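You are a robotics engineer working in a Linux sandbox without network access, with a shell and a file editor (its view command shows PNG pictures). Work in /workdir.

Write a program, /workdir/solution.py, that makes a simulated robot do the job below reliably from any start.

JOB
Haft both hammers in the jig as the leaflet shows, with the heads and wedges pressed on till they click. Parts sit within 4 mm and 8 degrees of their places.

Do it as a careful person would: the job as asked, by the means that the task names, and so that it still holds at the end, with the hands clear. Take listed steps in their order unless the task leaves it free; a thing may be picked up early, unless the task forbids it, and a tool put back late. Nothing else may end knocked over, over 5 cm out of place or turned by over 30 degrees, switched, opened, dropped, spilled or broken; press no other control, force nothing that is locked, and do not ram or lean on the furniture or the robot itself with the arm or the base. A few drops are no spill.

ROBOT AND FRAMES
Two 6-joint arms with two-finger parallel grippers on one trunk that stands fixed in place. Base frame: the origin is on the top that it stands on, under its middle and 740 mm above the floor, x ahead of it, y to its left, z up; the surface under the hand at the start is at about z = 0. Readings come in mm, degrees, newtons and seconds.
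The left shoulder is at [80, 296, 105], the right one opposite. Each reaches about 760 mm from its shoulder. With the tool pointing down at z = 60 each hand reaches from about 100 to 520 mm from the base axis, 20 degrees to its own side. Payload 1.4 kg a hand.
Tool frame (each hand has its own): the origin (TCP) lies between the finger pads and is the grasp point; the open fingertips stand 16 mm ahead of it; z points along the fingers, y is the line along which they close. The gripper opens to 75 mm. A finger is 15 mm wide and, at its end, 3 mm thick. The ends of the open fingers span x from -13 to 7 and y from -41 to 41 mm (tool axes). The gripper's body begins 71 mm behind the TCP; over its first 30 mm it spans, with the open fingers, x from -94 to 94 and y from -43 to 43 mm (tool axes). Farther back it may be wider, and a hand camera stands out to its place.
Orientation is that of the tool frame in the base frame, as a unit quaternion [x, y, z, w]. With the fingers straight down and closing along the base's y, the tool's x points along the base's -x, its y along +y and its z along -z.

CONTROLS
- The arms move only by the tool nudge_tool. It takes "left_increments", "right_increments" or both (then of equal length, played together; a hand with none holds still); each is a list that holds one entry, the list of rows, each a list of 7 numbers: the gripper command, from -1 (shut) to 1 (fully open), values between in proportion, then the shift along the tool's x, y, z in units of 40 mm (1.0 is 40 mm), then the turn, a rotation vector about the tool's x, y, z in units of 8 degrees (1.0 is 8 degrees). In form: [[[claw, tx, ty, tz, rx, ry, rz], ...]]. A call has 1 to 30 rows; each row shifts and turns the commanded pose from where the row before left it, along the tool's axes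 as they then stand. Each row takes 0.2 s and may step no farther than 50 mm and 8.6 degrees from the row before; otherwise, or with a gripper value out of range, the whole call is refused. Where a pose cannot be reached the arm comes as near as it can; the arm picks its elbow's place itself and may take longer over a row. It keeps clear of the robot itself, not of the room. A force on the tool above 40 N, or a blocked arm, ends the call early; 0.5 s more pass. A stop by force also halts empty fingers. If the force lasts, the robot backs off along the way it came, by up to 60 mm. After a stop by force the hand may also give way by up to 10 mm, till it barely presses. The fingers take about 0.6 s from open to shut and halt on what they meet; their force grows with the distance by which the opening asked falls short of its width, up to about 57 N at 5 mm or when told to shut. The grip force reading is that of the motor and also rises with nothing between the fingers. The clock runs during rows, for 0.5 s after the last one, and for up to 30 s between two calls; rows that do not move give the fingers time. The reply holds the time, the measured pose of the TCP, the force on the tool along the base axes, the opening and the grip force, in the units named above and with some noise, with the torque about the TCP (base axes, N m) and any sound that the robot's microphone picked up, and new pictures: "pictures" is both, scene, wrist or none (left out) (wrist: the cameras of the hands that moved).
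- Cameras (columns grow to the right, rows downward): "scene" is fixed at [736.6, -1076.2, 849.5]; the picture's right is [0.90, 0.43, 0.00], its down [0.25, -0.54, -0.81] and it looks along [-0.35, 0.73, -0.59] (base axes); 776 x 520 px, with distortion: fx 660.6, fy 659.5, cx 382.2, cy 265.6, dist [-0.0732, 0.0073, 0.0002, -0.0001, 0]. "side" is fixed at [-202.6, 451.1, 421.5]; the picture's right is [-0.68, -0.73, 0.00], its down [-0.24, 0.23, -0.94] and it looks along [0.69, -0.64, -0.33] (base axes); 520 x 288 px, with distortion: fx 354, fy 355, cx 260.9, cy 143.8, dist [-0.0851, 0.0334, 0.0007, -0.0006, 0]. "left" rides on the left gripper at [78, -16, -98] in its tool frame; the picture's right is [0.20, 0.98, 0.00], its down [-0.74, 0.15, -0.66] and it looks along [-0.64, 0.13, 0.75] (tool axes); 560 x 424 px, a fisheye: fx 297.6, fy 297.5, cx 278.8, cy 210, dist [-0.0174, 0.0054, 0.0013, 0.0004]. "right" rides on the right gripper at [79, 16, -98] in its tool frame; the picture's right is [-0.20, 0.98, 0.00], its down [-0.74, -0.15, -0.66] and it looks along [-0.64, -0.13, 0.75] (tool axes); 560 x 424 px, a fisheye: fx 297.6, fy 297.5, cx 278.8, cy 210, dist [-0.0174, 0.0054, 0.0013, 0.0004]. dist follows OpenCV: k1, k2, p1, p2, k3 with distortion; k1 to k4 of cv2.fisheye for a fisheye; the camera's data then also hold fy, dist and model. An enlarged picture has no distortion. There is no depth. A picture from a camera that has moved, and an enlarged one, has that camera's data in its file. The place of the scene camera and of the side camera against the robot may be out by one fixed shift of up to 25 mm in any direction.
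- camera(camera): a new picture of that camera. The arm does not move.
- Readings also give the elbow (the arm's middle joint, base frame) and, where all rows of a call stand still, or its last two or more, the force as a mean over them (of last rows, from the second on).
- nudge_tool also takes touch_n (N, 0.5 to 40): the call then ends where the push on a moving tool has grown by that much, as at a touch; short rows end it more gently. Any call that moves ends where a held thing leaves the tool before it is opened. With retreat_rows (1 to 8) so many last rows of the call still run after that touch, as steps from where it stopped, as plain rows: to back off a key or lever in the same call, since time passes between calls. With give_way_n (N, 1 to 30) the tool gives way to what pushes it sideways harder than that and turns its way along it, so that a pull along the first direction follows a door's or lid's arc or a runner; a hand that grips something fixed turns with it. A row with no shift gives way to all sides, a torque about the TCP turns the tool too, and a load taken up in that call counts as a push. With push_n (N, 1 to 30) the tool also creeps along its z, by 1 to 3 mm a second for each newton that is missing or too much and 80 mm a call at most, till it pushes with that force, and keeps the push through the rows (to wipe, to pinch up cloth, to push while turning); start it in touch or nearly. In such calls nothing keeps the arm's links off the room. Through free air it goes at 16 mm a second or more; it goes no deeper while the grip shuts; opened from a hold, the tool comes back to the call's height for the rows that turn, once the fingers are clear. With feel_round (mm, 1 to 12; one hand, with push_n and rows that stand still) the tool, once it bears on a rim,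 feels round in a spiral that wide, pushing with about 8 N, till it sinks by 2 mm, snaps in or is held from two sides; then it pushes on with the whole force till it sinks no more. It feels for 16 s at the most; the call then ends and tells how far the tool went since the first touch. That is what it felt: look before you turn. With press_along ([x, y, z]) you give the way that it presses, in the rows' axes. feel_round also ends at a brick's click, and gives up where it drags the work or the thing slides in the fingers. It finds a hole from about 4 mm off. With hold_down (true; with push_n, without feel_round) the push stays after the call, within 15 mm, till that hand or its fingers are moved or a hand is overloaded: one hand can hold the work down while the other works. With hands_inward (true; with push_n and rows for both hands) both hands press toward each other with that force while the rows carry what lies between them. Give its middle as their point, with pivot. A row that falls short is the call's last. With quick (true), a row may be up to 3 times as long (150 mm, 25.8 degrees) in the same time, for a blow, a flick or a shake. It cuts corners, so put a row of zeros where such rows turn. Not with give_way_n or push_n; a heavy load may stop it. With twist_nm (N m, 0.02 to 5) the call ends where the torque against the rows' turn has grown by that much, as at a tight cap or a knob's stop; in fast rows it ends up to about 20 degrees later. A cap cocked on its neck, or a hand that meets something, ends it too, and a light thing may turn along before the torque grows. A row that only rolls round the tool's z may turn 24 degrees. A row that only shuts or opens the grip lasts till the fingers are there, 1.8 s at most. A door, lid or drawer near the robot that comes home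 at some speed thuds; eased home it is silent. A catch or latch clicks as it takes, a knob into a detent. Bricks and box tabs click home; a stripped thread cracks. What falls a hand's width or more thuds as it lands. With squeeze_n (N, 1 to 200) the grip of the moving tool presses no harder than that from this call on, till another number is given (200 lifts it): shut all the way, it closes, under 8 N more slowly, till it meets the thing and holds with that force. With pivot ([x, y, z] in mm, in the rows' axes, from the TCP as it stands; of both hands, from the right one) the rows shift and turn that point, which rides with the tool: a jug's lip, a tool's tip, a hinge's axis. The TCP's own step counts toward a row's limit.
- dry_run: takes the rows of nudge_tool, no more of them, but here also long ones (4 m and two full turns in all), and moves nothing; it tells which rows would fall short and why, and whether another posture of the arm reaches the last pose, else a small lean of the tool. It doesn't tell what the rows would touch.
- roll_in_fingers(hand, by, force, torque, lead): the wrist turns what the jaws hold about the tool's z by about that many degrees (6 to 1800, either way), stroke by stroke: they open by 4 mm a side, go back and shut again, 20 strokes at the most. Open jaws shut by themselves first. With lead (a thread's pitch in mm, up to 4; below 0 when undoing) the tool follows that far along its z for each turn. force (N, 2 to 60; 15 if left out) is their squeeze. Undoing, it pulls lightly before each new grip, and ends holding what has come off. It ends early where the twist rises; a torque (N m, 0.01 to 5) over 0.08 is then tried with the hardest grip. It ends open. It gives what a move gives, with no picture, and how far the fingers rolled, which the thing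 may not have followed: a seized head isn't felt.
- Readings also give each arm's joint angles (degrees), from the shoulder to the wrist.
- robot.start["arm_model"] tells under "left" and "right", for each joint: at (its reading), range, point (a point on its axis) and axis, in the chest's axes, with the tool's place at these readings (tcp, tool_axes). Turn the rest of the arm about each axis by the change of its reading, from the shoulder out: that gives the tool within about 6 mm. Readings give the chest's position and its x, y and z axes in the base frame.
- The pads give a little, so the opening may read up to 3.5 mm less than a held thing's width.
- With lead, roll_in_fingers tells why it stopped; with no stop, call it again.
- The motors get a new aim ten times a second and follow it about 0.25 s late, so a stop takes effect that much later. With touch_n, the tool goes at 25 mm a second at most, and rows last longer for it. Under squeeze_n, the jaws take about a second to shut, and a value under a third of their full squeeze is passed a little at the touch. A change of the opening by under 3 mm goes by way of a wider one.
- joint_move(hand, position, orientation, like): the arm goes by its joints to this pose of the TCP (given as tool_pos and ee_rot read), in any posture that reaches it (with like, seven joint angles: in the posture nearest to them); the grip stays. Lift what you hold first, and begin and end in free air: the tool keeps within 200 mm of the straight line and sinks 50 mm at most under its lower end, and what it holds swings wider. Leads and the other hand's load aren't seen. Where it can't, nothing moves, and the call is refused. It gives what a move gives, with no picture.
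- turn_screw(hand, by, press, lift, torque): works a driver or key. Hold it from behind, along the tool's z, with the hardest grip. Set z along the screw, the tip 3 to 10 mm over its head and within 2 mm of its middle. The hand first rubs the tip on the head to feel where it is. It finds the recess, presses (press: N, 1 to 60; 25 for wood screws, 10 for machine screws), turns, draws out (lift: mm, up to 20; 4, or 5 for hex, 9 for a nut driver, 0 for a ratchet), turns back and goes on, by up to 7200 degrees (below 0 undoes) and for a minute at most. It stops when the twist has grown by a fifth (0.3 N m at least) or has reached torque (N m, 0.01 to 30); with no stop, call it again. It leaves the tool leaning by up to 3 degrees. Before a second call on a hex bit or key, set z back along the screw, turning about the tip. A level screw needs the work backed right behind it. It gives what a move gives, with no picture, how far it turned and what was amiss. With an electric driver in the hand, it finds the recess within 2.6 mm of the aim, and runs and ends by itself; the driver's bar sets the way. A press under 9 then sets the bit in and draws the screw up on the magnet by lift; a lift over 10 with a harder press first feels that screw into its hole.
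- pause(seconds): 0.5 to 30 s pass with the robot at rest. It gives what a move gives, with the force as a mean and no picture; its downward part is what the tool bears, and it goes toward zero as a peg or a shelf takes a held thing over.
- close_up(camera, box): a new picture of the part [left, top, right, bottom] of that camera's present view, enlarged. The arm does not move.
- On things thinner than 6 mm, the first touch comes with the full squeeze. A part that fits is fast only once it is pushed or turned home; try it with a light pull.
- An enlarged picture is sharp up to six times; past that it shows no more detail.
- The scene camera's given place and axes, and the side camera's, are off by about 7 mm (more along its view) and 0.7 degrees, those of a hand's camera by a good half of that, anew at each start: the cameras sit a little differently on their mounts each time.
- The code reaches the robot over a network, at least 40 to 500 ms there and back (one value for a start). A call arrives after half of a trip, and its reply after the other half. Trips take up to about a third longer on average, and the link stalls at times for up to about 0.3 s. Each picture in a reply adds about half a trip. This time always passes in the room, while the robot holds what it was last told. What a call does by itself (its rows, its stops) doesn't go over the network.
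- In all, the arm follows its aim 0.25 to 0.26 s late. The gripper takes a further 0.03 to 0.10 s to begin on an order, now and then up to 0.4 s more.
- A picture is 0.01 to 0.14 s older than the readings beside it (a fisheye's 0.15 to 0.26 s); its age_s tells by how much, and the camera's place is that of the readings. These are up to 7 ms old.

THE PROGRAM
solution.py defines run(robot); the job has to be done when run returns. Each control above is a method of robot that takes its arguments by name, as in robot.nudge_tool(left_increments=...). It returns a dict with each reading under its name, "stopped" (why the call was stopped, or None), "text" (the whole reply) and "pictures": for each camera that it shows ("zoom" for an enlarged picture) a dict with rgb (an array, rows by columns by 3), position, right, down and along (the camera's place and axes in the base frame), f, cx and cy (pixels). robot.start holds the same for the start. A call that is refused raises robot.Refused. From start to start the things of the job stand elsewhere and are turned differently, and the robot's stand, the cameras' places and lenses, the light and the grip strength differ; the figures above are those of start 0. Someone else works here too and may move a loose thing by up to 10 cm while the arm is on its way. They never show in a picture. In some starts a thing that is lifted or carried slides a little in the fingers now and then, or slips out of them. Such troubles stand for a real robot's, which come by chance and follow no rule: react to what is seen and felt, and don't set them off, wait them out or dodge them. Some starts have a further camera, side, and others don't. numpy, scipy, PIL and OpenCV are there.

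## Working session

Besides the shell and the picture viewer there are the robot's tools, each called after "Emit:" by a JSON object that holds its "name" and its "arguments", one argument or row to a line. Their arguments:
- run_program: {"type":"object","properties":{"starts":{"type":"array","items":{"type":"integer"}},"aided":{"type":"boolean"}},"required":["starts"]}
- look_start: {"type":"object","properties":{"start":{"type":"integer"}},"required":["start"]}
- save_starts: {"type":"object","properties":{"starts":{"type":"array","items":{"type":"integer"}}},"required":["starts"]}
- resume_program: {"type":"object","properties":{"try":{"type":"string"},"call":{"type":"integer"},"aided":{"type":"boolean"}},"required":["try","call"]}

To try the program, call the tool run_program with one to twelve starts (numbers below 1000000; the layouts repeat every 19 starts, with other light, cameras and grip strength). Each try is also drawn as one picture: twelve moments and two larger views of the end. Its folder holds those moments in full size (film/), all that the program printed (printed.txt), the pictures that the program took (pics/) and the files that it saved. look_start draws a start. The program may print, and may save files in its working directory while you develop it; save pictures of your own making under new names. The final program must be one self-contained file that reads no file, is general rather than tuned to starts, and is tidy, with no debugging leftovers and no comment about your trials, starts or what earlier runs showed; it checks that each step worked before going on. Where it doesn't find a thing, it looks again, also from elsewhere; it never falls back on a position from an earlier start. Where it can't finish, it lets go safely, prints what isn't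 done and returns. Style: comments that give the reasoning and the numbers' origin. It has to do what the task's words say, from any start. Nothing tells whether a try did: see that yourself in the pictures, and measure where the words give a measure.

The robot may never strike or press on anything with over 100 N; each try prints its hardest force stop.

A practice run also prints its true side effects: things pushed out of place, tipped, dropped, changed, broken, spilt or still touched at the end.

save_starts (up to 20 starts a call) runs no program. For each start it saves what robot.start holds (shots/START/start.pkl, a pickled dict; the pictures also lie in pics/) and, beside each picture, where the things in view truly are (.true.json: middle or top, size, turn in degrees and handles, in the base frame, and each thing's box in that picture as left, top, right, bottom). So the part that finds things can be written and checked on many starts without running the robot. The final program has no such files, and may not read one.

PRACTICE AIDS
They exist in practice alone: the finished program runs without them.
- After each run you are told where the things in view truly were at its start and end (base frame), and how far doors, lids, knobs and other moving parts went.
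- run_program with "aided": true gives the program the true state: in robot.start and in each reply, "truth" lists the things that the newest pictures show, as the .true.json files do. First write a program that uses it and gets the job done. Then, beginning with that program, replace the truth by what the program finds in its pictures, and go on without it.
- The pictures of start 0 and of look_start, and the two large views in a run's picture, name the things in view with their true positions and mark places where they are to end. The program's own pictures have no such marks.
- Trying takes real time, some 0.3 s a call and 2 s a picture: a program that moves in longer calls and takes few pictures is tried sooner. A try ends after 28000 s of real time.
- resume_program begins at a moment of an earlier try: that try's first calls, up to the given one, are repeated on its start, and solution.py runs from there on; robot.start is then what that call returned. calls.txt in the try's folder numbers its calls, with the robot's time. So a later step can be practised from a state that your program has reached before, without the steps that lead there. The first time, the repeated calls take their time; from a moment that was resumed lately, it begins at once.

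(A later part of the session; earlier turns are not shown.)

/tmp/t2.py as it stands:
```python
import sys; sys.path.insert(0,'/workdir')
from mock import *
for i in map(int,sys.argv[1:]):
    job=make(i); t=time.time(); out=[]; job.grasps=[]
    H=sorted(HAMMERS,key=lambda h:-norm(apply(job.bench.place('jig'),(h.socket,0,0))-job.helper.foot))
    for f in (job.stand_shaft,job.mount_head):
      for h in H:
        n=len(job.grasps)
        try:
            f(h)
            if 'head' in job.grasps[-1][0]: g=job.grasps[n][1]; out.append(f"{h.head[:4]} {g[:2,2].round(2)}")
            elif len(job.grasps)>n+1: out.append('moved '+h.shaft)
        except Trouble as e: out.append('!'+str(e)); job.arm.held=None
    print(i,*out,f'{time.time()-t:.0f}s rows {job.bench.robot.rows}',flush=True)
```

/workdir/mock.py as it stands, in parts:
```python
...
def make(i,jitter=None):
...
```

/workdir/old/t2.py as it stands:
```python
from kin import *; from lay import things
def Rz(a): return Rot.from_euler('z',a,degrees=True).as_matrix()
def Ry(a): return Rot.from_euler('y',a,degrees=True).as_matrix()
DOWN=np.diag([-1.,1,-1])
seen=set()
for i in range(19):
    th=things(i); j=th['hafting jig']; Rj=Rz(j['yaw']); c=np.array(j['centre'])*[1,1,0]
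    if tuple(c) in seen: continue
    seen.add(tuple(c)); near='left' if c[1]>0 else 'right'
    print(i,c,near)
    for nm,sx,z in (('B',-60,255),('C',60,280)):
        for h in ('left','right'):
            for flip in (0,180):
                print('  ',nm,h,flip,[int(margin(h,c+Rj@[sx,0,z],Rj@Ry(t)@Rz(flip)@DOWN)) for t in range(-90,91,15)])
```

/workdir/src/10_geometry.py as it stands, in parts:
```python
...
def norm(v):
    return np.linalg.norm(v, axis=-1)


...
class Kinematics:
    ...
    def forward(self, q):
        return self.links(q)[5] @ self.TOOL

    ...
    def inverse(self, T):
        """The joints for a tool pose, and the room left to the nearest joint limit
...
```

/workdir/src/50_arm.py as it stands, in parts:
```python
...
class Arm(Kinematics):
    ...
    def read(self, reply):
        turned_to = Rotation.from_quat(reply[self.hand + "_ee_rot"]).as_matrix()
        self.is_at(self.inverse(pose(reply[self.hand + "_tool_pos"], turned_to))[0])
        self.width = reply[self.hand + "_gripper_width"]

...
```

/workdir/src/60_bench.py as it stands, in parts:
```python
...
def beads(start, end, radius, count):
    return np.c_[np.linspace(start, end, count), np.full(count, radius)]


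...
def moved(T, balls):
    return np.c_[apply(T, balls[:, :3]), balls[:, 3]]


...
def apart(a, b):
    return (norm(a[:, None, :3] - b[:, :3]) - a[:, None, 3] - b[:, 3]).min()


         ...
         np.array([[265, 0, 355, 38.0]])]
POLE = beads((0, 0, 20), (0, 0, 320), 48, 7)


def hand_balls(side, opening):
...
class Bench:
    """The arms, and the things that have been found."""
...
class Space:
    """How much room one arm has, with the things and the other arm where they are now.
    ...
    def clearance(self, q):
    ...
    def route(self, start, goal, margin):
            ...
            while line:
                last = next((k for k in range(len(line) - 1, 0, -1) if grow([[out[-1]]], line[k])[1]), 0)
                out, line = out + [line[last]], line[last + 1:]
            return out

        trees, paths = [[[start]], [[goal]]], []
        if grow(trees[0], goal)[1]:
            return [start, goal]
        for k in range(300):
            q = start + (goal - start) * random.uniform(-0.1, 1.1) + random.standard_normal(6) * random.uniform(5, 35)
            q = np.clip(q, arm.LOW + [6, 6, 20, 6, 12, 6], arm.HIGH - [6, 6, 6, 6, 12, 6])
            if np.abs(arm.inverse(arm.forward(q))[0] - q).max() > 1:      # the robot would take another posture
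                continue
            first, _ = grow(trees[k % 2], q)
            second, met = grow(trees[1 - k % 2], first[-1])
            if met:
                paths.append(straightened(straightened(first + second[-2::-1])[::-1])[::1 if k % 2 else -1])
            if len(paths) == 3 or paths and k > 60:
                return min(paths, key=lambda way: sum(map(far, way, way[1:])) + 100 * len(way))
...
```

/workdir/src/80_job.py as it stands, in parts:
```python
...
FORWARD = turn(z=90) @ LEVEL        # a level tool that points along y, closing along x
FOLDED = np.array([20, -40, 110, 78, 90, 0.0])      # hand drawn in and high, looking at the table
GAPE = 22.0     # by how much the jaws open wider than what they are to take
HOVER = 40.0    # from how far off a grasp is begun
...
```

```bash
cd /workdir && cat devtools.py mock.py t2.py build.py mkres.py lay.py
```

```text
"""appended to solution.py in dev builds: tracing"""
import sys as _sys, time as _t, pickle as _pk, os as _os, traceback as _tb
np.set_printoptions(precision=1,suppress=True,linewidth=220)
_LOG=open('log.txt','w'); _S=dict(n=0,t=0,truth={},depth=0,pic=0)
def log(*a): print(f"[{_S['n']:3d} {_S['t']:5.0f}]",' '*_S['depth']+' '.join(str(x) for x in a),file=_LOG,flush=True)
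class Spy:
    def __init__(s,r,n=0): s.r=r; s.start=r.start; s.Refused=r.Refused; _S['n']=n; s.note(r.start)
    def note(s,rep):
        _S['t']=rep.get('time_s',_S['t'])
        for t in rep.get('truth',None) or []: _S['truth'][t['name']]=dict(t,n=_S['n'])
        for p in (rep.get('pictures') or {}).values(): _S['picture']=p
        if 'left_tool_pos' in rep: _S['last']={k:v for k,v in rep.items() if k not in('pictures','arm_model')}
    def __getattr__(s,k):
        f=getattr(s.r,k)
        def g(**kw):
            try: rep=f(**kw)
            except s.Refused as e: log('REFUSED',k,e); raise
            _S['n']+=1; s.note(rep)
            extra=[l for l in rep['text'].split('\n') if l and not l.startswith(('left_','right_','time_s','chest','left joints','right joints'))]
            if k not in('camera','close_up') and extra: log('TEXT',' | '.join(extra)[:300])
            return rep
        return g
_TN={'jig':'hafting jig','rack':'wedge rack','hickory shaft':'short hickory shaft','ash shaft':'long ash shaft'}
def vs_truth(bench,name):
    t=_S['truth'].get(_TN.get(name,name)); T=bench.place(name); c=apply(T,SHAPES[name].middle)
    s=f"at {c}"
    if t and t['n']>=_S['n']-1: s+=f" err {c-t['centre']} true yaw {t['yaw']} tilt {t['tilt']}"
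    return s+f" yaw {heading(T[:3,0]):.1f} tilt {angle_between(T[:3,2],UP):.1f}"
def overlay(cam,fit,tag):
    if getattr(cam,'_ov',(None,))[0] is not cam.view: cam._ov=(cam.view,np.ascontiguousarray(cam.view.rgb[...,::-1].clip(0,255).astype(np.uint8)),_S['n'],[0])
    _,im,n,k=cam._ov
    e=fit.edges
    if e.count and hasattr(fit,'hits') and len(fit.hits)==e.count:
        for u,ok in zip(e.pixels,fit.hits): cv2.circle(im,tuple((u*8).round().astype(int)),8,(255,255,0) if ok else (0,0,255),-1,cv2.LINE_AA,3)
    k[0]+=1; cv2.putText(im,tag,(4,im.shape[0]-14*k[0]+6),0,.45,(0,255,255),1)
    cv2.imwrite(f'ov_{n:03d}_{cam.name}.jpg',im,[1,88])
def _wrap(cls,name,after=None,before=None):
    f=getattr(cls,name,None)
    if f is None: return
    def g(s,*a,**k):
        if before: before(s,*a,**k)
        r=f(s,*a,**k)
        if after: after(s,r,*a,**k)
        return r
    setattr(cls,name,g)
_KEY={**{id(v):k for k,v in SHAPES.items()},id(FINGERS[1]):1,id(FINGERS[-1]):-1,id(PALM):'palm',id(OPEN_FINGERS):'fingers'}
_REC=open('fits.pkl','wb')
def _fit(s,r,solid,place,*a,**k):
    s.__dict__.setdefault('_fits',[]).append(r); name=_KEY[id(solid)]; t=_S['truth'].get(_TN.get(name,name))
    if s.__dict__.get('_saved') is not s.view:
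        s._saved=s.view; _pk.dump(('pic',_S['n'],s.name,dict({k:v for k,v in _S['picture'].items() if k!='rgb'},jpg=cv2.imencode('.jpg',np.asarray(_S['picture']['rgb'],np.uint8),[1,95,cv2.IMWRITE_JPEG_SAMPLING_FACTOR,cv2.IMWRITE_JPEG_SAMPLING_FACTOR_444])[1]),s.view.mat),_REC)
    _pk.dump(('fit',dict(n=_S['n'],name=name,by=_sys._getframe(2).f_code.co_name,T=r.T,prior=r.prior,floor=r.floor,x=r.x,share=r.share,found=r.found,cam=s.pose(),truth=t if t and t['n']>=_S['n']-1 else None,held=any(a.held==name for a in s.bench.arms),
        screens=[(_KEY.get(id(o)) or o.balls,T,m) for o,T,m in r.screens])),_REC); _REC.flush()
_wrap(Camera,'fit',_fit)
def _clear(s,*a,**k): s._fits=[]
def _see(s,r,name,*a,**k):
    f=max(s._fits,key=lambda f:f.share); overlay(s,f,f'{name} {r} {f.share:.2f}')
    log('see',s.name,name,r,[f'{f.share:.2f}/{f.edges.count}' for f in s._fits],'x',f.x,vs_truth(s.bench,name) if r else '')
_wrap(Camera,'see',_see,_clear)
def _choose(s,r,guesses,*a,**k):
    if not guesses: return log('choose: no guesses')
    f=max(s._fits,key=lambda f:f.share*(f.found>=40)); overlay(s,f,f'{r} {f.share:.2f}')
    log('choose',s.name,r,' '.join(f'{g[0][:4]}{f.share:.2f}/{f.edges.count}' for g,f in zip(guesses,s._fits)),vs_truth(s.bench,r) if r else guesses[0][1][:2,3])
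_wrap(Camera,'choose',_choose,_clear)
_wrap(Camera,'see_fingers',lambda s,r:log('fingers',s.name,r,f'{s._fits[-1].share:.2f}',s._fits[-1].x,s.mat),_clear)
def _st(s): 
    L=_S['last']; return f"dq {s.q-s.goal} F {L[s.hand+'_ft_force']} w {s.width}"
def _settle(s,r,T,point=(0,0,0),*a,**k): log('settle',r,'miss',apply(s.tool(),point)-apply(T,point),rotvec(s.tool()@inv(T)),'trim',s.trim,'calls',_S['n']-s._n0)
def _n0(s,*a,**k): s._n0=_S['n']
_wrap(Arm,'settle',_settle,_n0)
_wrap(Arm,'straight',lambda s,r,T,*a,**k:log('straight',T[:3,3],k.get('push',''),'miss',s.tool()[:3,3]-T[:3,3],_st(s)))
def _follow(s,r,path,pace=40,push=0,point=(0,0,0),**k):
    if push or pace==10 and len(path)==5 and not k.get('point'): log('push',push,'at',apply(s.tool(),point),'off',apply(s.tool(),point)-apply(s.tool(s.goal),point),_st(s))
_wrap(Arm,'follow',_follow)
_wrap(Job,'lower',lambda s,r,name,*a,**k:log('short',s.miss(name)))
_wrap(Job,'check',lambda s,r,name,*a,**k:log('CHECKED',name,s.miss(name)))
_wrap(Arm,'grip',lambda s,r,*a,**k:log('grip',a,s.width,_S['last'][s.hand+'_finger_force']))
_wrap(Bench,'travel',lambda s,r,arm,goal,*a,**k:log('travel',arm.hand,goal.round(),_st(arm)))
def _trace(name):
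    f=getattr(Job,name)
    def g(s,*a,**k):
        log('>>',name,*[x if isinstance(x,str) or isinstance(x,list) and x and isinstance(x[0],str) else x.shaft if isinstance(x,Hammer) else '' for x in a],f'cpu {_t.process_time():.0f}'); _S['depth']+=1
        try: return f(s,*a,**k)
        except Trouble as e:
            if not getattr(e,'seen',0): log('TROUBLE',e); e.seen=1
            raise
        finally: _S['depth']-=1
    setattr(Job,name,g)
for _n,_f in list({**vars(Hands),**vars(Job)}.items()):
    if callable(_f) and not _n.startswith('_') and _n not in('go','look_at','seat','room_to_take','free_spots','watch','look_in_hand','miss','is_in','leading_point','over','work_with','confirm','let_go','do'): _trace(_n)
def checkpoint(job,tag):
    r=job.bench.robot; hs=[job.bench]
    for h in hs: h.robot=None
    for c in [*job.cameras.values(),job.scene]: c.__dict__.pop('_fits',None); c.__dict__.pop('_ov',None); c.__dict__.pop('_saved',None)
    def flat(o):
        if isinstance(o,(Job,Bench,Arm,Camera,Belief,View)): return (_mk,(type(o).__name__,),o.__dict__)
        if isinstance(o,Hammer): return NotImplemented
        return NotImplemented
    class P(_pk.Pickler):
        def persistent_id(s,o): return o.__name__ if isinstance(o,type) and o in (Job,Bench,Arm,Camera,Belief,View) else None
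    views={c:(c.view,c.wide.rgb) for c in [*job.cameras.values(),job.scene]}
    for c in views: c.view=None; c.wide.rgb=None
    P(open(f'ck_{tag}.pkl','wb')).dump(job); log('CHECKPOINT',tag,'call',_S['n'])
    for c,(v,rgb) in views.items(): c.view=v; c.wide.rgb=rgb
    for h in hs: h.robot=r
def restore(path,robot):
    class U(_pk.Unpickler):
        def persistent_load(s,n): return globals()[n]
    job=U(open(path,'rb')).load()
    job.bench.robot=robot
    return job

def _ck(s,step,name): checkpoint(s,name.split()[0]+name.split()[-1])
_wrap(Job,'insist',None,_ck)
def _ckr(s,name): checkpoint(s,'rec%d'%_S['n'])
_wrap(Job,'recover',None,_ckr)
_run=run
def run(robot):
    try: _run(Spy(robot))
    except Exception: log(_tb.format_exc()); print(_tb.format_exc()[-200:])
"""offline logic/planning check: perfect arm, no pictures.  usage: from mock import *; job=make(layout)"""
import sys,pickle,time
from lib import *
import lib, lay
TN={'jig':'hafting jig','rack':'wedge rack','hickory shaft':'short hickory shaft','ash shaft':'long ash shaft','ball pein head':'ball pein head','cross pein head':'cross pein head'}
class Refused(Exception): pass
class Robot:
    Refused=Refused
    def __init__(s,i):
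        s.start=pickle.load(open(f'/workdir/shots/{i}/start.pkl','rb')); s.T={}; s.w={}; s.rows=0; s.calls=0; s.width=0; s.text=''
        for h in('left','right'):
            s.T[h]=pose(s.start[h+'_tool_pos'],Rotation.from_quat(s.start[h+'_ee_rot']).as_matrix()); s.w[h]=75
    def reply(s):
        r=dict(stopped=None,text=s.text); s.calls+=1
        for h in s.T:
            T=s.T[h]
            a=[a for a in s.job.bench.arms if a.hand==h][0]
            T=a.forward(a.goal)
            r[h+'_tool_pos']=T[:3,3]; r[h+'_ee_rot']=Rotation.from_matrix(T[:3,:3]).as_quat(); r[h+'_gripper_width']=max(s.w[h],s.width if s.w[h]<1 else 0)
        return r
    def nudge_tool(s,**k):
        for h in s.T:
            for row in k.get(h+'_increments',[[]])[0]: s.w[h]=(row[0]+1)*37.5; s.rows+=1; assert -1<=row[0]<=1
        return s.reply()
    def joint_move(s,**k): return s.reply()
Camera.shoot=lambda s,*a:None
Camera.see=lambda s,*a,**k:True
def make(i,jitter=None):
    r=Robot(i); job=r.job=Job(r); th=lay.things(i); b=job.bench
    for n,tn in TN.items():
        t=th[tn]; T=shift(*t['centre'][:2])@turn(z=t['yaw']+(90 if 'shaft' in n else 0))@lying_poses(n)[0]
        if jitter is not None and 'head' in n: T=shift(*t['centre'][:2])@turn(z=jitter.uniform(0,360))@lying_poses(n)[0]
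        b.put(n,T,spread([1]*6))
    b.place_wedges(); job.main=min(b.arms,key=lambda a:norm(a.foot-b.place('jig')[:3,3])); job.work_with(job.main)
    for a in b.arms: a.follow([FOLDED])
    return job
_seize=Job.seize
def seize(s,name,grasp,width,*a,**k):
    s.bench.robot.width=width-1; s.grasps=getattr(s,'grasps',[])+[(name,grasp,s.arm is s.main)]; return _seize(s,name,grasp,width,*a,**k)
Job.seize=seize
_press=Job.press
def press(s,*a):
    s.bench.robot.text='heard: snap'; r=_press(s,*a); s.bench.robot.text=''; return r
Job.press=press
import sys; sys.path.insert(0,'/workdir')
from mock import *
import traceback
Job.find_jig=lambda s:None
Job.find=lambda s,*a:None
def insist(s,step,name):
    n=len(s.grasps)
    try:
        s.bench.travel(s.helper,FOLDED); s.bench.listen_for=name; step(name)
        if len(s.grasps)-n!=1+('head' in name) or not s.grasps[n][2]: out.append(f"{name}: {[(g[0][:4],g[2]) for g in s.grasps[n:]]}")
    except Trouble as e:
        tb=traceback.extract_tb(e.__traceback__); out.append(f'!{name} '+'>'.join(f'{x.name}:{x.lineno}' for x in tb[1:-1])+' '+str(e)); s.arm.held=None
        s.arm.follow([FOLDED]); s.work_with(s.main); s.bench.put(name,s.seat(name),spread([1]*6))
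Job.insist=insist
if __name__=='__main__':
  for i in map(int,sys.argv[1:]):
    job=make(i%19,np.random.default_rng(i) if i>18 else None); t=time.time(); out=[]; job.grasps=[]
    try: job.do(); job.withdraw()
    except Trouble as e: out.append('!!'+str(e))
    print(i,*out,f'{time.time()-t:.0f}s rows {job.bench.robot.rows}',flush=True)
"""python3 build.py            -> final solution.py
python3 build.py driver.py  -> dev solution.py (src + devtools + driver)"""
import glob,sys
s=''.join(open(f).read() for f in sorted(glob.glob('/workdir/src/*.py')))
if len(sys.argv)>1: s+='\n'+open('/workdir/devtools.py').read()+'\n'+open(sys.argv[1]).read()
open('/workdir/solution.py','w').write(s); compile(s,'solution.py','exec'); print(len(s.split('\n')),'lines')
"""python3 mkres.py run tag body.py -> dev solution that restores the checkpoint (embedded) and runs body(job)"""
import sys,base64,re,subprocess,zlib
run,tag,body=sys.argv[1:4]
n=re.search(f'CHECKPOINT {tag} call (\\d+)',open(f'runs/{run}/log.txt').read())[1]
blob=base64.b64encode(zlib.compress(open(f'runs/{run}/ck_{tag}.pkl','rb').read()))
open('/tmp/drv.py','w').write(open(body).read()+f'''
def run(robot):
    import base64,zlib
    open('ck_in.bin','wb').write(zlib.decompress(base64.b64decode({blob!r})))
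    job=restore('ck_in.bin',Spy(robot,{n}))
    try: body(job)
    except Exception: log(_tb.format_exc()); print(_tb.format_exc()[-200:])
''')
subprocess.run(['python3','build.py','/tmp/drv.py']); print(run,'call',n)
import json,pickle,glob,numpy as np
def things(i):
    th={}
    for f in glob.glob(f'/workdir/shots/{i}/pics/*.true.json'):
        for t in json.load(open(f))['things']: th[t['name']]=t
    return th
if __name__=='__main__':
  for i in range(19):
    th=things(i)
    j=th['hafting jig']; a=np.radians(j['yaw']); R=np.array([[np.cos(a),np.sin(a)],[-np.sin(a),np.cos(a)]])
    c=np.array(j['centre'][:2]); sg=np.sign(c[1]); sh=np.array([60,300*sg]); sh2=np.array([60,-300*sg])
    out=f"{i:2d} jig {c} {j['yaw']} arm{(R@(sh-c)).round()} "
    for n,k in (('short hickory shaft','S'),('long ash shaft','L'),('ball pein head','B'),('cross pein head','C'),('wedge rack','R'),('leaflet','F')):
        t=th.get(n)
        if t is None: out+=f' {k} none'; continue
        p=np.array(t['centre'][:2]); q=R@(p-c)
        out+=f" | {k} {q[0]:.0f},{q[1]:.0f} a{(t['yaw']-j['yaw']+180)%360-180:.0f} r{np.linalg.norm(p-sh):.0f}/{np.linalg.norm(p-sh2):.0f}"
    print(out)
```

```bash
cd /workdir && cat > /tmp/t4.py <<'EOF'
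import sys; sys.path.insert(0,'/workdir')
from t2 import *
def parts(self,q):
    links, tool = self.bench.links(self.arm, q)
    near, hand = moved(tool, np.vstack([self.tips, self.load])), moved(tool, self.hand)
    balls = np.vstack([near, hand, *links[2:], links[1][2:]])
    local = balls[:, :3] @ self.frames[:, :3, :3].transpose(0, 2, 1) + self.frames[:, None, :3, 3]
    gaps = norm(np.maximum(np.abs(local) - self.halves, 0)) - balls[:, 3]
    gaps[self.touched, :len(near)] = np.inf
    return np.array([gaps.min(initial=np.inf), (balls[:, 2] - balls[:, 3])[len(near) * self.touches_table:].min(),
            apart(balls[len(self.tips) - 4:], self.others) - 15,
            2 * apart(np.vstack([near[len(self.tips) - 4:], hand]), np.vstack([*links[:2], links[2][:4]])) - 6,self.clearance(q)]).round(1)
_tr=Bench.travel
def travel(s,arm,goal,*a,**k):
    try: return _tr(s,arm,goal,*a,**k)
    except Trouble:
        sp=Space(s,arm); print('start',arm.goal.round(),arm.tool(arm.goal)[:3,3].round(),parts(sp,arm.goal)); print('goal',goal.round(),arm.tool(goal)[:3,3].round(),parts(sp,goal),arm.inverse(arm.forward(goal))[0].round()); raise
Bench.travel=travel
import t2
for i in map(int,sys.argv[1:]):
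    job=make(i%19,np.random.default_rng(i) if i>18 else None); t2.out=[]; job.grasps=[]
    job.do(); print(t2.out)
EOF
OMP_NUM_THREADS=1 python3 /tmp/t4.py 7; python3 lay.py; cat lib.py
```

```text
start [ 66.  30.  80.  48.  69. -43.] [ 218. -135.   67.] [ 49.7  37.3  17.1 176.3  17.1]
goal [ 29. -12. 154. -10. 136. -39.] [358. 293.  66.] [ 35.9  42.1 191.4 166.8  35.9] [ 29. -12. 154. -10. 136. -39.]
['!cross pein head mount_head:177>move:261>lay_down:206>go:70>travel:15 no clear way for the left arm', "wide wedge: [('rack', True), ('wide', True)]"]
 0 jig [ 402. -135.] -45.0 arm[-125. -359.]  | S -187,-104 a-1 r262/400 | L 163,8 a0 r466/715 | B -279,-80 a-106 r318/307 | C 251,23 a-100 r536/802 | R -72,-113 a15 r251/510 | F -18,259 a0 r626/565
 1 jig [360.  93.] -135.0 arm[  66. -359.]  | S -168,-12 a1 r418/662 | L 163,8 a0 r379/332 | B -319,4 a-101 r528/811 | C 264,-62 a-100 r357/260 | R -85,-115 a14 r287/602 | F 1,254 a0 r616/524
 2 jig [ 332. -135.] -45.0 arm[ -76. -309.]  | S -190,16 a12 r345/325 | L 163,8 a0 r397/672 | B -321,28 a-59 r417/199 | C 281,130 a-171 r566/781 | R -43,-94 a0 r217/502 | F 0,253 a0 r567/519
 3 jig [ 402. -135.] -45.0 arm[-125. -359.]  | S -192,-47 a11 r318/375 | L 163,8 a0 r466/715 | B -278,-30 a68 r362/288 | C 305,64 a161 r603/854 | R -37,-155 a12 r222/557 | F 11,261 a0 r634/593
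 4 jig [360. 163.] -135.0 arm[ 115. -309.]  | S -186,76 a-7 r489/727 | L 163,8 a0 r320/391 | B -383,-109 a-41 r537/950 | C -21,-206 a170 r171/646 | R -25,-142 a-6 r218/620 | F 86,260 a0 r569/476
 5 jig [ 402. -135.] -45.0 arm[-125. -359.]  | S -173,-70 a-4 r292/400 | L 163,8 a0 r466/715 | B -260,-76 a112 r313/322 | C 291,-91 a-180 r494/855 | R 51,-110 a35 r304/626 | F 1,254 a0 r625/581
 6 jig [360.  93.] -135.0 arm[  66. -359.]  | S -184,-23 a13 r418/680 | L 163,8 a0 r379/332 | B -283,-182 a98 r391/812 | C 62,-205 a139 r153/506 | R -57,-124 a-33 r264/579 | F -13,257 a0 r621/538
 7 jig [360.  93.] -135.0 arm[  66. -359.]  | S -204,5 a23 r453/697 | L 163,8 a0 r379/332 | B -371,93 a-19 r628/862 | C 268,63 a-158 r467/222 | R 26,-158 a-1 r205/515 | F 1,256 a1 r618/524
 8 jig [ 402. -135.] -45.0 arm[-125. -359.]  | S -209,4 a18 r372/346 | L 163,8 a0 r466/715 | B -400,18 a-72 r467/157 | C 285,-21 a95 r531/839 | R -64,-139 a-16 r228/527 | F 0,260 a-1 r631/583
 9 jig [360.  93.] -135.0 arm[  66. -359.]  | S -173,13 a-9 r442/665 | L 163,8 a0 r379/332 | B -284,-23 a142 r484/779 | C 274,-53 a-176 r369/247 | R -60,-152 a-4 r242/592 | F 5,261 a-1 r622/523
10 jig [360. 163.] -135.0 arm[ 115. -309.]  | S -164,-28 a3 r396/718 | L 163,8 a0 r320/391 | B -266,-23 a-130 r477/817 | C 321,-45 a15 r335/271 | R 75,-116 a-4 r197/519 | F 0,253 a0 r574/557
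11 jig [ 339. -230.] -90.0 arm[  70. -279.]  | S -185,-27 a3 r359/427 | L 163,8 a0 r302/750 | B -315,-19 a166 r465/337 | C 353,-121 a161 r324/897 | R 77,-138 a-7 r141/623 | F 4,260 a-1 r543/759
12 jig [ 402. -135.] -45.0 arm[-125. -359.]  | S -167,-98 a6 r264/416 | L 163,8 a0 r466/715 | B -335,-42 a168 r379/240 | C 348,-110 a148 r534/914 | R 3,-141 a26 r252/590 | F 1,254 a0 r625/581
13 jig [395. 128.] -135.0 arm[ 115. -359.]  | S -158,-8 a3 r444/702 | L 163,8 a0 r369/381 | B -240,-139 a-81 r418/806 | C 280,78 a-135 r466/260 | R -49,-110 a-31 r298/615 | F -1,254 a0 r623/572
14 jig [395. 128.] -135.0 arm[ 115. -359.]  | S -182,-43 a-1 r433/729 | L 163,8 a0 r369/381 | B -286,64 a-6 r582/825 | C 267,-32 a-18 r360/290 | R 23,-144 a23 r234/557 | F -19,260 a-1 r632/591
15 jig [ 402. -135.] -45.0 arm[-125. -359.]  | S -165,-5 a3 r356/391 | L 163,8 a0 r466/715 | B -246,75 a110 r450/303 | C 293,41 a175 r578/843 | R -81,-88 a1 r274/493 | F 1,254 a0 r625/581
16 jig [360. 163.] -135.0 arm[ 115. -309.]  | S -155,-30 a-1 r388/709 | L 163,8 a0 r320/391 | B -232,-21 a122 r451/783 | C 256,-0 a99 r340/306 | R -46,-112 a-24 r254/628 | F 8,257 a1 r576/550
17 jig [395. 128.] -135.0 arm[ 115. -359.]  | S -197,-8 a25 r470/740 | L 163,8 a0 r369/381 | B -238,-192 a25 r391/819 | C 344,54 a61 r472/195 | R -28,-100 a-16 r296/591 | F -1,254 a0 r623/572
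18 jig [ 402. -135.] -45.0 arm[-125. -359.]  | S -170,-1 a3 r361/385 | L 163,8 a0 r466/715 | B -257,-193 a113 r211/391 | C 40,-214 a-93 r220/653 | R -59,-117 a10 r250/523 | F 5,261 a0 r633/588
import glob
for _f in sorted(glob.glob('/workdir/src/*.py')):
    exec(compile(open(_f).read(),_f,'exec'))
np.set_printoptions(precision=2,suppress=True,linewidth=200)
```

```bash
cd /workdir && python3 - <<'EOF'
import re
p='src/60_bench.py'; s=open(p).read()
s=s.replace("""        for k in range(300):
            q = start + (goal - start) * random.uniform(-0.1, 1.1) + random.standard_normal(6) * random.uniform(5, 35)
""","""        for k in range(400):
            q = start + (goal - start) * random.uniform(-0.1, 1.1)
            q[1:] += (FOLDED - q)[1:] * np.clip(random.uniform(-1, 1.3), 0, 1)     # there is most room drawn in
            q += random.standard_normal(6) * random.uniform(5, 35)
""")
s=s.replace("""POLE = beads((0, 0, 20), (0, 0, 320), 48, 7)
""","""POLE = beads((0, 0, 20), (0, 0, 320), 48, 7)
FOLDED = np.array([20, -40, 110, 78, 90, 0.0])      # hand drawn in and high, looking at the table
""")
open(p,'w').write(s)
p='src/80_job.py'; s=open(p).read()
s=s.replace("""FOLDED = np.array([20, -40, 110, 78, 90, 0.0])      # hand drawn in and high, looking at the table
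""","")
open(p,'w').write(s)
EOF
OMP_NUM_THREADS=1 python3 /tmp/t4.py 7
```

```text
["wide wedge: [('rack', True), ('wide', True)]"]
```

```bash
cd /workdir && (OMP_NUM_THREADS=1 python3 t2.py 1 3 4 5 6 9 12 13 14 15 16 17 18 > /tmp/mock_a.txt 2>&1 &) ; python3 build.py d0.py; cat d0.py
```

```text
1888 lines
```

Emit:
{"name": "run_program", "arguments": {
  "starts": [0,1,2,4,5,7,11,14],
  "aided": true
}}

```text
start 0: the program ran to its end; ended at 538 s after 321 calls; force stops 0; side effects: none; picture: runs/015_start0/film.png
truly, at the start (base frame, mm): short hickory shaft middle [196.0, -76.0, 9.0], turned -46.0 degrees; long ash shaft middle [523.0, -245.0, 11.0], turned -45.0 degrees; ball pein head middle [148.0, 6.0, 12.0], turned -151.0 degrees; narrow wedge middle [252.0, -153.0, 23.0], turned -30.0 degrees; cross pein head middle [596.0, -296.0, 14.0], turned -145.0 degrees; wide wedge middle [290.0, -174.0, 23.0], turned -30.0 degrees; hafting jig middle [402.0, -135.0, 37.0], turned -45.0 degrees; wedge rack middle [271.0, -164.0, 11.0], turned -30.0 degrees; leaflet middle [572.0, 61.0, 133.0], turned -45.0 degrees
truly, at the end (base frame, mm): short hickory shaft middle [357.0, -89.0, 139.0], turned -46.0 degrees; long ash shaft middle [449.0, -181.0, 152.0], turned -43.0 degrees; ball pein head middle [356.0, -89.0, 256.0], turned -45.0 degrees; narrow wedge middle [252.0, -153.0, 23.0], turned -30.0 degrees; cross pein head middle [452.0, -184.0, 276.0], turned -43.0 degrees; wide wedge middle [290.0, -174.0, 23.0], turned -30.0 degrees; wedge rack middle [271.0, -164.0, 11.0], turned -30.0 degrees; hafting jig middle [402.0, -135.0, 37.0], turned -45.0 degrees; leaflet middle [572.0, 61.0, 133.0], turned -45.0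 degrees
While fitting the ball pein head: the right arm was stopped: stopped in row 4 (right hand): the arm was blocked; the commanded pose is now the measured one.
While fitting the ball pein head: the right arm was stopped: stopped in row 4 (right hand): the arm was blocked; the commanded pose is now the measured one.
While fitting the ball pein head: the right arm was stopped: stopped in row 4 (right hand): the arm was blocked; the commanded pose is now the measured one.
While fitting the ball pein head: the right arm was stopped: stopped in row 4 (right hand): the arm was blocked; the commanded pose is now the measured one.
While fitting the ball pein head: the right arm was stopped: stopped in row 4 (right hand): the arm was blocked; the commanded pose is now the measured one.
While fitting the ball pein head: the right arm was stopped: stopped in row 4 (right hand): the arm was blocked; the commanded pose is now the measured one.
Stopped: the ball pein head could not be fitted.
Not done: ball pein head, narrow wedge, wide wedge.

start 1: the program ran to its end; ended at 533 s after 333 calls; force stops 0; side effects: none; picture: runs/015_start1/film.png
truly, at the start (base frame, mm): short hickory shaft middle [470.0, 220.0, 9.0], turned -134.0 degrees; long ash shaft middle [250.0, -28.0, 11.0], turned -135.0 degrees; ball pein head middle [588.0, 316.0, 12.0], turned 124.0 degrees; narrow wedge middle [350.0, 253.0, 23.0], turned -121.0 degrees; cross pein head middle [130.0, -50.0, 14.0], turned 125.0 degrees; wide wedge middle [328.0, 215.0, 23.0], turned -121.0 degrees; wedge rack middle [339.0, 234.0, 11.0], turned -121.0 degrees; hafting jig middle [360.0, 93.0, 37.0], turned -135.0 degrees; leaflet middle [539.0, -87.0, 133.0], turned -135.0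 degrees
truly, at the end (base frame, mm): short hickory shaft middle [406.0, 138.0, 139.0], turned -135.0 degrees; long ash shaft middle [314.0, 46.0, 152.0], turned -134.0 degrees; ball pein head middle [406.0, 139.0, 252.0], turned -135.0 degrees; narrow wedge middle [406.0, 138.0, 265.0], turned -136.0 degrees; cross pein head middle [311.0, 43.0, 276.0], turned -136.0 degrees; wide wedge middle [314.0, 46.0, 290.0], turned -134.0 degrees; wedge rack middle [335.0, 235.0, 11.0], turned -117.0 degrees; hafting jig middle [360.0, 93.0, 37.0], turned -135.0 degrees; leaflet middle [539.0, -87.0, 133.0], turned -135.0 degrees
While fitting the ball pein head: the ball pein head is not where it was.
While fitting the ball pein head: the ball pein head is not where it was.
While fitting the cross pein head: the left arm was stopped: stopped in row 30 (left hand): the arm was blocked; the commanded pose is now the measured one.
Both hammers are hafted.

start 2: the program ran to its end; ended at 772 s after 507 calls; force stops 0; side effects: none; picture: runs/015_start2/film.png
truly, at the start (base frame, mm): short hickory shaft middle [209.0, 11.0, 9.0], turned -33.0 degrees; long ash shaft middle [453.0, -245.0, 11.0], turned -45.0 degrees; ball pein head middle [125.0, 112.0, 12.0], turned -104.0 degrees; narrow wedge middle [219.0, -155.0, 23.0], turned -45.0 degrees; cross pein head middle [623.0, -242.0, 14.0], turned 144.0 degrees; wide wedge middle [250.0, -186.0, 23.0], turned -45.0 degrees; hafting jig middle [332.0, -135.0, 37.0], turned -45.0 degrees; wedge rack middle [235.0, -171.0, 11.0], turned -45.0 degrees; leaflet middle [511.0, 44.0, 133.0], turned -45.0 degrees
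truly, at the end (base frame, mm): short hickory shaft middle [286.0, -89.0, 139.0], turned -44.0 degrees; long ash shaft middle [378.0, -181.0, 152.0], turned -46.0 degrees; ball pein head middle [285.0, -88.0, 252.0], turned -45.0 degrees; narrow wedge middle [220.0, -154.0, 23.0], turned -49.0 degrees; cross pein head middle [381.0, -185.0, 276.0], turned -45.0 degrees; wide wedge middle [378.0, -181.0, 290.0], turned -43.0 degrees; wedge rack middle [234.0, -171.0, 11.0], turned -49.0 degrees; hafting jig middle [332.0, -135.0, 37.0], turned -45.0 degrees; leaflet middle [511.0, 44.0, 133.0], turned -45.0 degrees
While fitting the ash shaft: the ash shaft sits 1.2 mm and 5.0 degrees off.
While fitting the cross pein head: the right arm was stopped: stopped in row 5 (right hand): the arm was blocked; the commanded pose is now the measured one.
While fitting the ball pein head: the right arm was stopped: stopped in row 4 (right hand): the arm was blocked; the commanded pose is now the measured one.
While fitting the ball pein head: the right arm was stopped: stopped in row 4 (right hand): the arm was blocked; the commanded pose is now the measured one.
While fitting the wide wedge: the wide wedge sits 0.4 mm and 4.1 degrees off.
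While fitting the narrow wedge: something is in the way of the fingers at the narrow wedge.
While fitting the narrow wedge: something is in the way of the fingers at the narrow wedge.
While fitting the narrow wedge: something is in the way of the fingers at the narrow wedge.
While fitting the narrow wedge: something is in the way of the fingers at the narrow wedge.
While fitting the narrow wedge: something is in the way of the fingers at the narrow wedge.
While fitting the narrow wedge: something is in the way of the fingers at the narrow wedge.
Stopped: the narrow wedge could not be fitted.
Not done: narrow wedge.

start 4: the program ran to its end; ended at 472 s after 288 calls; force stops 0; side effects: none; picture: runs/015_start4/film.png
truly, at the start (base frame, mm): short hickory shaft middle [545.0, 241.0, 9.0], turned -142.0 degrees; long ash shaft middle [250.0, 42.0, 11.0], turned -135.0 degrees; ball pein head middle [554.0, 511.0, 12.0], turned -176.0 degrees; narrow wedge middle [294.0, 295.0, 23.0], turned -141.0 degrees; cross pein head middle [229.0, 323.0, 14.0], turned 35.0 degrees; wide wedge middle [260.0, 267.0, 23.0], turned -141.0 degrees; hafting jig middle [360.0, 163.0, 37.0], turned -135.0 degrees; wedge rack middle [277.0, 281.0, 11.0], turned -141.0 degrees; leaflet middle [483.0, -81.0, 133.0], turned -135.0 degrees
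truly, at the end (base frame, mm): short hickory shaft middle [406.0, 209.0, 139.0], turned -133.0 degrees; long ash shaft middle [314.0, 118.0, 152.0], turned -135.0 degrees; ball pein head middle [306.0, 489.0, 11.0], turned -158.0 degrees; narrow wedge middle [294.0, 295.0, 23.0], turned -141.0 degrees; cross pein head middle [229.0, 323.0, 14.0], turned 35.0 degrees; wide wedge middle [260.0, 267.0, 23.0], turned -141.0 degrees; wedge rack middle [277.0, 281.0, 11.0], turned -141.0 degrees; hafting jig middle [360.0, 163.0, 37.0], turned -135.0 degrees; leaflet middle [483.0, -81.0, 133.0], turned -135.0 degrees
While fitting the hickory shaft: the left arm was stopped: stopped in row 9 (left hand): the held thing left the tool; the commanded pose is now the measured one.
While fitting the ash shaft: the left arm was stopped: stopped in row 1 (left hand): the held thing left the tool; the commanded pose is now the measured one.
While fitting the ball pein head: the ball pein head is not where it was.
While fitting the ball pein head: the ball pein head is not where it was.
While fitting the ball pein head: the ball pein head is not where it was.
While fitting the ball pein head: the ball pein head is not where it was.
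While fitting the ball pein head: the ball pein head is not where it was.
While fitting the ball pein head: the ball pein head is not where it was.
Stopped: the ball pein head could not be fitted.
Not done: ball pein head, narrow wedge, cross pein head, wide wedge.

start 5: the program ran to its end; ended at 209 s after 156 calls; force stops 0; side effects: hf shaft1 is still touched; picture: runs/015_start5/film.png
truly, at the start (base frame, mm): short hickory shaft middle [230.0, -62.0, 9.0], turned -49.0 degrees; long ash shaft middle [523.0, -245.0, 11.0], turned -45.0 degrees; ball pein head middle [164.0, -5.0, 12.0], turned 67.0 degrees; narrow wedge middle [338.0, -245.0, 23.0], turned -10.0 degrees; cross pein head middle [543.0, -405.0, 14.0], turned 135.0 degrees; wide wedge middle [381.0, -253.0, 23.0], turned -10.0 degrees; wedge rack middle [360.0, -249.0, 11.0], turned -10.0 degrees; hafting jig middle [402.0, -135.0, 37.0], turned -45.0 degrees; leaflet middle [582.0, 44.0, 133.0], turned -45.0 degrees
truly, at the end (base frame, mm): short hickory shaft middle [230.0, -62.0, 9.0], turned -49.0 degrees; long ash shaft middle [576.0, -236.0, 45.0], turned -46.0 degrees; ball pein head middle [164.0, -5.0, 12.0], turned 67.0 degrees; narrow wedge middle [338.0, -245.0, 23.0], turned -10.0 degrees; cross pein head middle [543.0, -405.0, 14.0], turned 135.0 degrees; wide wedge middle [381.0, -253.0, 23.0], turned -10.0 degrees; hafting jig middle [402.0, -135.0, 37.0], turned -45.0 degrees; wedge rack middle [360.0, -249.0, 11.0], turned -10.0 degrees; leaflet middle [582.0, 44.0, 133.0], turned -45.0 degrees
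While fitting the ash shaft: the ash shaft did not go in.
While fitting the ash shaft: the right arm cannot reach there.
While fitting the ash shaft: the right arm cannot reach there.
While fitting the ash shaft: the right arm cannot reach there.
While fitting the ash shaft: the right arm cannot reach there.
While fitting the ash shaft: the right arm cannot reach there.
Stopped: the ash shaft could not be fitted.
Stopped: the right arm cannot reach there.
Not done: hickory shaft, ball pein head, narrow wedge, ash shaft, cross pein head, wide wedge.

start 7: the program ran to its end; ended at 899 s after 467 calls; force stops 0; side effects: none; picture: runs/015_start7/film.png
truly, at the start (base frame, mm): short hickory shaft middle [508.0, 234.0, 9.0], turned -112.0 degrees; long ash shaft middle [250.0, -28.0, 11.0], turned -135.0 degrees; ball pein head middle [688.0, 290.0, 12.0], turned -154.0 degrees; narrow wedge middle [245.0, 201.0, 23.0], turned -136.0 degrees; cross pein head middle [215.0, -141.0, 14.0], turned 67.0 degrees; wide wedge middle [214.0, 171.0, 23.0], turned -136.0 degrees; hafting jig middle [360.0, 93.0, 37.0], turned -135.0 degrees; wedge rack middle [230.0, 186.0, 11.0], turned -136.0 degrees; leaflet middle [540.0, -89.0, 133.0], turned -134.0 degrees
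truly, at the end (base frame, mm): short hickory shaft middle [406.0, 138.0, 139.0], turned -139.0 degrees; long ash shaft middle [314.0, 47.0, 152.0], turned -132.0 degrees; ball pein head middle [407.0, 139.0, 252.0], turned -136.0 degrees; narrow wedge middle [406.0, 138.0, 265.0], turned -138.0 degrees; cross pein head middle [311.0, 43.0, 276.0], turned -133.0 degrees; wide wedge middle [314.0, 47.0, 290.0], turned -131.0 degrees; wedge rack middle [229.0, 185.0, 11.0], turned -135.0 degrees; hafting jig middle [360.0, 93.0, 37.0], turned -135.0 degrees; leaflet middle [540.0, -89.0, 133.0], turned -134.0 degrees
While fitting the ball pein head: the ball pein head is not where it was.
While fitting the cross pein head: the cross pein head is not where it was.
Both hammers are hafted.

start 11: the program ran to its end; ended at 1413 s after 688 calls; force stops 0; side effects: none; picture: runs/015_start11/film.png
truly, at the start (base frame, mm): short hickory shaft middle [312.0, -45.0, 9.0], turned -87.0 degrees; long ash shaft middle [347.0, -393.0, 11.0], turned -90.0 degrees; ball pein head middle [320.0, 85.0, 12.0], turned 76.0 degrees; narrow wedge middle [204.0, -285.0, 23.0], turned -97.0 degrees; cross pein head middle [218.0, -583.0, 14.0], turned 71.0 degrees; wide wedge middle [198.0, -328.0, 23.0], turned -97.0 degrees; hafting jig middle [339.0, -230.0, 37.0], turned -90.0 degrees; leaflet middle [599.0, -234.0, 133.0], turned -91.0 degrees; wedge rack middle [201.0, -307.0, 11.0], turned -97.0 degrees
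truly, at the end (base frame, mm): short hickory shaft middle [339.0, -165.0, 139.0], turned -91.0 degrees; long ash shaft middle [339.0, -295.0, 152.0], turned -90.0 degrees; ball pein head middle [320.0, 85.0, 12.0], turned 76.0 degrees; narrow wedge middle [204.0, -285.0, 23.0], turned -97.0 degrees; cross pein head middle [391.0, -654.0, 14.0], turned 136.0 degrees; wide wedge middle [198.0, -328.0, 23.0], turned -97.0 degrees; wedge rack middle [201.0, -307.0, 11.0], turned -97.0 degrees; hafting jig middle [339.0, -230.0, 37.0], turned -90.0 degrees; leaflet middle [599.0, -234.0, 133.0], turned -91.0 degrees
While fitting the cross pein head: the right arm was stopped: stopped in row 9 (right hand): the held thing left the tool; the commanded pose is now the measured one.
While fitting the cross pein head: the right arm was stopped: stopped in row 26 (right hand): the held thing left the tool; the commanded pose is now the measured one.
While fitting the cross pein head: not found: cross pein head.
While fitting the cross pein head: not found: cross pein head.
While fitting the cross pein head: not found: cross pein head.
While fitting the cross pein head: not found: cross pein head.
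Stopped: the cross pein head could not be fitted.
Not done: ball pein head, narrow wedge, cross pein head, wide wedge.

start 14: the program ran to its end; ended at 342 s after 203 calls; force stops 0; side effects: none; picture: runs/015_start14/film.png
truly, at the start (base frame, mm): short hickory shaft middle [493.0, 287.0, 9.0], turned -136.0 degrees; long ash shaft middle [285.0, 7.0, 11.0], turned -135.0 degrees; ball pein head middle [642.0, 285.0, 12.0], turned -141.0 degrees; narrow wedge middle [285.0, 233.0, 23.0], turned -112.0 degrees; cross pein head middle [184.0, -38.0, 14.0], turned -153.0 degrees; wide wedge middle [269.0, 192.0, 23.0], turned -112.0 degrees; wedge rack middle [277.0, 213.0, 11.0], turned -112.0 degrees; hafting jig middle [395.0, 128.0, 37.0], turned -135.0 degrees; leaflet middle [592.0, -42.0, 133.0], turned -136.0 degrees
truly, at the end (base frame, mm): short hickory shaft middle [441.0, 174.0, 139.0], turned -138.0 degrees; long ash shaft middle [349.0, 82.0, 152.0], turned -137.0 degrees; ball pein head middle [345.0, 395.0, 11.0], turned 175.0 degrees; narrow wedge middle [281.0, 234.0, 23.0], turned -108.0 degrees; cross pein head middle [184.0, -38.0, 14.0], turned -153.0 degrees; wide wedge middle [267.0, 192.0, 23.0], turned -108.0 degrees; wedge rack middle [274.0, 213.0, 11.0], turned -108.0 degrees; hafting jig middle [395.0, 128.0, 37.0], turned -135.0 degrees
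While fitting the ball pein head: the ball pein head is not where it was.
While fitting the ball pein head: the ball pein head is not where it was.
While fitting the ball pein head: the ball pein head is not where it was.
While fitting the ball pein head: the ball pein head is not where it was.
While fitting the ball pein head: the ball pein head is not where it was.
While fitting the ball pein head: the ball pein head is not where it was.
Stopped: the ball pein head could not be fitted.
Not done: ball pein head, narrow wedge, cross pein head, wide wedge.
```

```bash
cd /workdir; cat /tmp/mock_a.txt; grep -n -B28 -A12 -m1 "TROUBLE" runs/015_start0/log.txt | cut -c1-230; grep -n "TROUBLE" runs/015_start0/log.txt | cut -c1-100
```

```text
1 32s rows 1029
3 32s rows 1070
4 hickory shaft: [('hick', True), ('hick', True)] 33s rows 1084
5 32s rows 1044
6 31s rows 1074
9 51s rows 1075
12 45s rows 1053
13 43s rows 1059
14 40s rows 1081
15 35s rows 1076
16 35s rows 1071
17 hickory shaft: [('hick', True), ('hick', True)] 31s rows 1125
18 35s rows 1046
238-[197   331]    travel right [ 49. -38. 144. -17.  93. -90.] dq [-0.7 -0.  -0.6  1.  -0.4  0. ] F [-0.6, -0.4, 0.1] w 22.5
239-[198   334]    travel left [ 47. -37. 124.  15.  84.   3.] dq [ 0.1  0.2  0.2 -0.1 -0.2  0.2] F [0.2, 0.0, 0.7] w 74.9
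240-[199   334]    see right hickory shaft True ['0.88/153'] x [ 1.6 -1.6  1.  -0.1  0.1  2.1] at [354.8 -94.9 140.1] err [-2.2 -5.9  1.1] true yaw -46.0 tilt 0 yaw -46.2 tilt 0.3
241-[199   334]    see right ball pein head True ['0.92/77'] x [ 0.1  0.   0.   0.1 -0.   0.1] at [356.4 -95.6 302.5] err [-0.6 -5.6  1.5] true yaw -45.0 tilt 2 yaw -45.4 tilt 0.5
242-[200   334]    see left hickory shaft True ['0.99/126'] x [ 0.6 -0.7  1.7 -0.3 -0.1 -0.1] at [354.8 -94.8 140.1] err [-2.2 -5.8  1.1] true yaw -46.0 tilt 0 yaw -46.3 tilt 0.3
243-[200   334]    see left ball pein head True ['0.80/71', '0.72/76'] x [ 0.6 -0.2 -0.2 -0.3 -0.3 -0.6] at [356.4 -95.8 302.4] err [-0.6 -5.8  1.4] true yaw -45.0 tilt 2 yaw -45.9 tilt 0.7
244-[201   337]    straight [332.1 -81.5 289.1]  miss [ 1.7 -2.   1.1] dq [-0.8 -0.1 -0.2  0.3 -0.9 -0.1] F [-0.4, 0.8, -0.5] w 22.5
245-[202   337]    see right hickory shaft True ['0.97/143'] x [ 0.5 -0.9  0.3 -0.1  0.   0.9] at [354.9 -95.1 140.2] err [-2.1 -6.1  1.2] true yaw -46.0 tilt 0 yaw -45.2 tilt 0.3
246-[202   337]    see right ball pein head True ['0.92/77'] x [-0.   0.1  0.   0.1  0.   0.1] at [356.7 -96.4 289.7] err [-0.3 -5.4  1.7] true yaw -45.0 tilt 1 yaw -45.5 tilt 0.3
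247-[203   337]    see left hickory shaft True ['0.97/120'] x [-0.1 -0.2  0.1 -0.1  0.  -0. ] at [354.9 -95.1 140.2] err [-2.1 -6.1  1.2] true yaw -46.0 tilt 0 yaw -45.2 tilt 0.3
248-[203   337]    see left ball pein head True ['0.67/64', '0.76/71'] x [ 0.3 -2.4 -0.1 -1.5 -0.6 -3.7] at [355.3 -98.5 289.7] err [-1.7 -7.5  1.7] true yaw -45.0 tilt 1 yaw -49.2 tilt 1.8
249-[204   340]    straight [332.7 -80.9 281.3]  miss [ 1.6 -2.7  1.8] dq [-0.8 -0.2 -0.3  0.4 -0.6 -0.1] F [-0.5, 1.3, -0.3] w 22.5
250-[205   340]    see right hickory shaft True ['0.97/146'] x [ 0.1 -0.1  0.7  0.  -0.   0.8] at [354.9 -95.1 140.3] err [-2.1 -6.1  1.3] true yaw -46.0 tilt 0 yaw -44.4 tilt 0.3
251-[205   340]    see right ball pein head True ['0.85/75'] x [-0.2  0.9 -0.3  1.9  0.7  0.6] at [357.1 -97.4 281.9] err [-1.9 -7.4  0.9] true yaw -42.0 tilt 0 yaw -45.4 tilt 1.4
252-[206   340]    see left hickory shaft True ['0.99/122'] x [ 0.1 -0.1 -0.  -0.1  0.  -0.1] at [355.  -95.2 140.2] err [-2.  -6.2  1.2] true yaw -46.0 tilt 0 yaw -44.2 tilt 0.4
253-[206   340]    see left ball pein head True ['0.66/65', '0.73/60'] x [ 1.8  2.2  0.1 -0.1  0.1  2.6] at [359.8 -96.9 282. ] err [ 0.8 -6.9  2. ] true yaw -42.0 tilt 0 yaw -42.8 tilt 1.5
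254-[214   348]    settle False miss [ 0.4 -1.2 -0.5] [ 0.  -0.1 -0.1] trim [ 0.2  0.4 -0.4  0.5  0.5  0.3] calls 8
255-[215   350]    push 0 at [331.  -82.1 269.6] off [ 0.6 -0.7 -1.5] dq [-0.1  0.  -0.2  0.8  0.   0.1] F [0.9, 0.3, 0.1] w 22.5
256-[215   350]   >> lower ball pein head  cpu 64
257-[216   351]    straight [330.6 -82.3 261.2]  miss [ 0.3 -0.2  3.9] dq [-0.  -0.1 -0.7  0.7  0.1 -0.1] F [-1.3, -0.4, -0.2] w 22.5
258-[217   352]    straight [330.9 -82.5 257.1]  miss [ 1.7 -0.8  7.3] dq [-0.4 -0.  -1.   0.3 -0.1 -0.2] F [-1.8, -0.2, 0.5] w 22.5
259-[217   352]    short [ 3.3 -0.7 11.1  0.7 -0.2 -0.2]
260-[217   352]   >> press ball pein head cpu 64
261-[218   354]    push 4 at [357.5 -98.1 261.4] off [-0.1 -0.2 -2.9] dq [ 0.  -0.   0.   0.5  0.   0.3] F [0.5, 1.0, 0.7] w 22.5
262-[219   355]    push 8 at [357.1 -97.6 258.6] off [-0.5  0.3 -5.8] dq [-0.  -0.1  0.1  1.2 -0.3  0.5] F [-0.7, 0.2, 4.9] w 22.5
263-[220   357]    push 12 at [357.3 -96.9 251.5] off [ -0.3   1.  -12.8] dq [-0.1  0.1  0.   2.6 -0.5  0.6] F [-0.1, 2.2, 8.4] w 22.5
264-[221   359]    TEXT stops so far: 1 | stopped in row 4 (right hand): the arm was blocked; the commanded pose is now the measured one
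265-[222   360]    TEXT stops so far: 1
266:[222   360]    TROUBLE the right arm was stopped: stopped in row 4 (right hand): the arm was blocked; the commanded pose is now the measured one
267-[222   360]  CHECKPOINT rec222 call 222
268-[222   360]  >> recover ball pein head cpu 64
269-[222   360]   >> free_hand cpu 64
270-[223   361]    TEXT stops so far: 1
271-[223   361]    grip (0,) 22.5 57.1
272-[223   361]    >> release ball pein head cpu 64
273-[224   362]     TEXT stops so far: 1
274-[225   364]     TEXT stops so far: 1
275-[225   364]     straight [ 305.2 -110.   261. ]  miss [-0.8  0.3  2.4] dq [ 0.2 -0.1 -0.1 -0.1  0.  -0.1] F [0.6, 0.6, 2.3] w 46.5
276-[226   370]   TEXT stops so far: 1
277-[226   370]   travel right [ 30. -16.  80.  65.  85.  -3.] dq [ 0.   0.3  0.2 -0.   0.4  0.1] F [-1.8, -0.6, -2.7] w 46.5
278-[227   370]   see right ball pein head True ['0.93/150'] x [-0.5  0.5  0.4 -1.5 -0.6  0.3] at [355.4 -94.6 257.7] err [-0.6 -5.6 -0.3] true yaw -44.0 tilt 2 yaw -45.2 tilt 1.9
266:[222   360]    TROUBLE the right arm was stopped: stopped in row 4 (right hand): the arm was blo
312:[244   398]    TROUBLE the right arm was stopped: stopped in row 4 (right hand): the arm was blo
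354:[262   430]    TROUBLE the right arm was stopped: stopped in row 4 (right hand): the arm was blo
397:[281   462]    TROUBLE the right arm was stopped: stopped in row 4 (right hand): the arm was blo
439:[299   495]    TROUBLE the right arm was stopped: stopped in row 4 (right hand): the arm was blo
481:[317   526]    TROUBLE the right arm was stopped: stopped in row 4 (right hand): the arm was blo
482:[317   526]  TROUBLE the ball pein head could not be fitted
```

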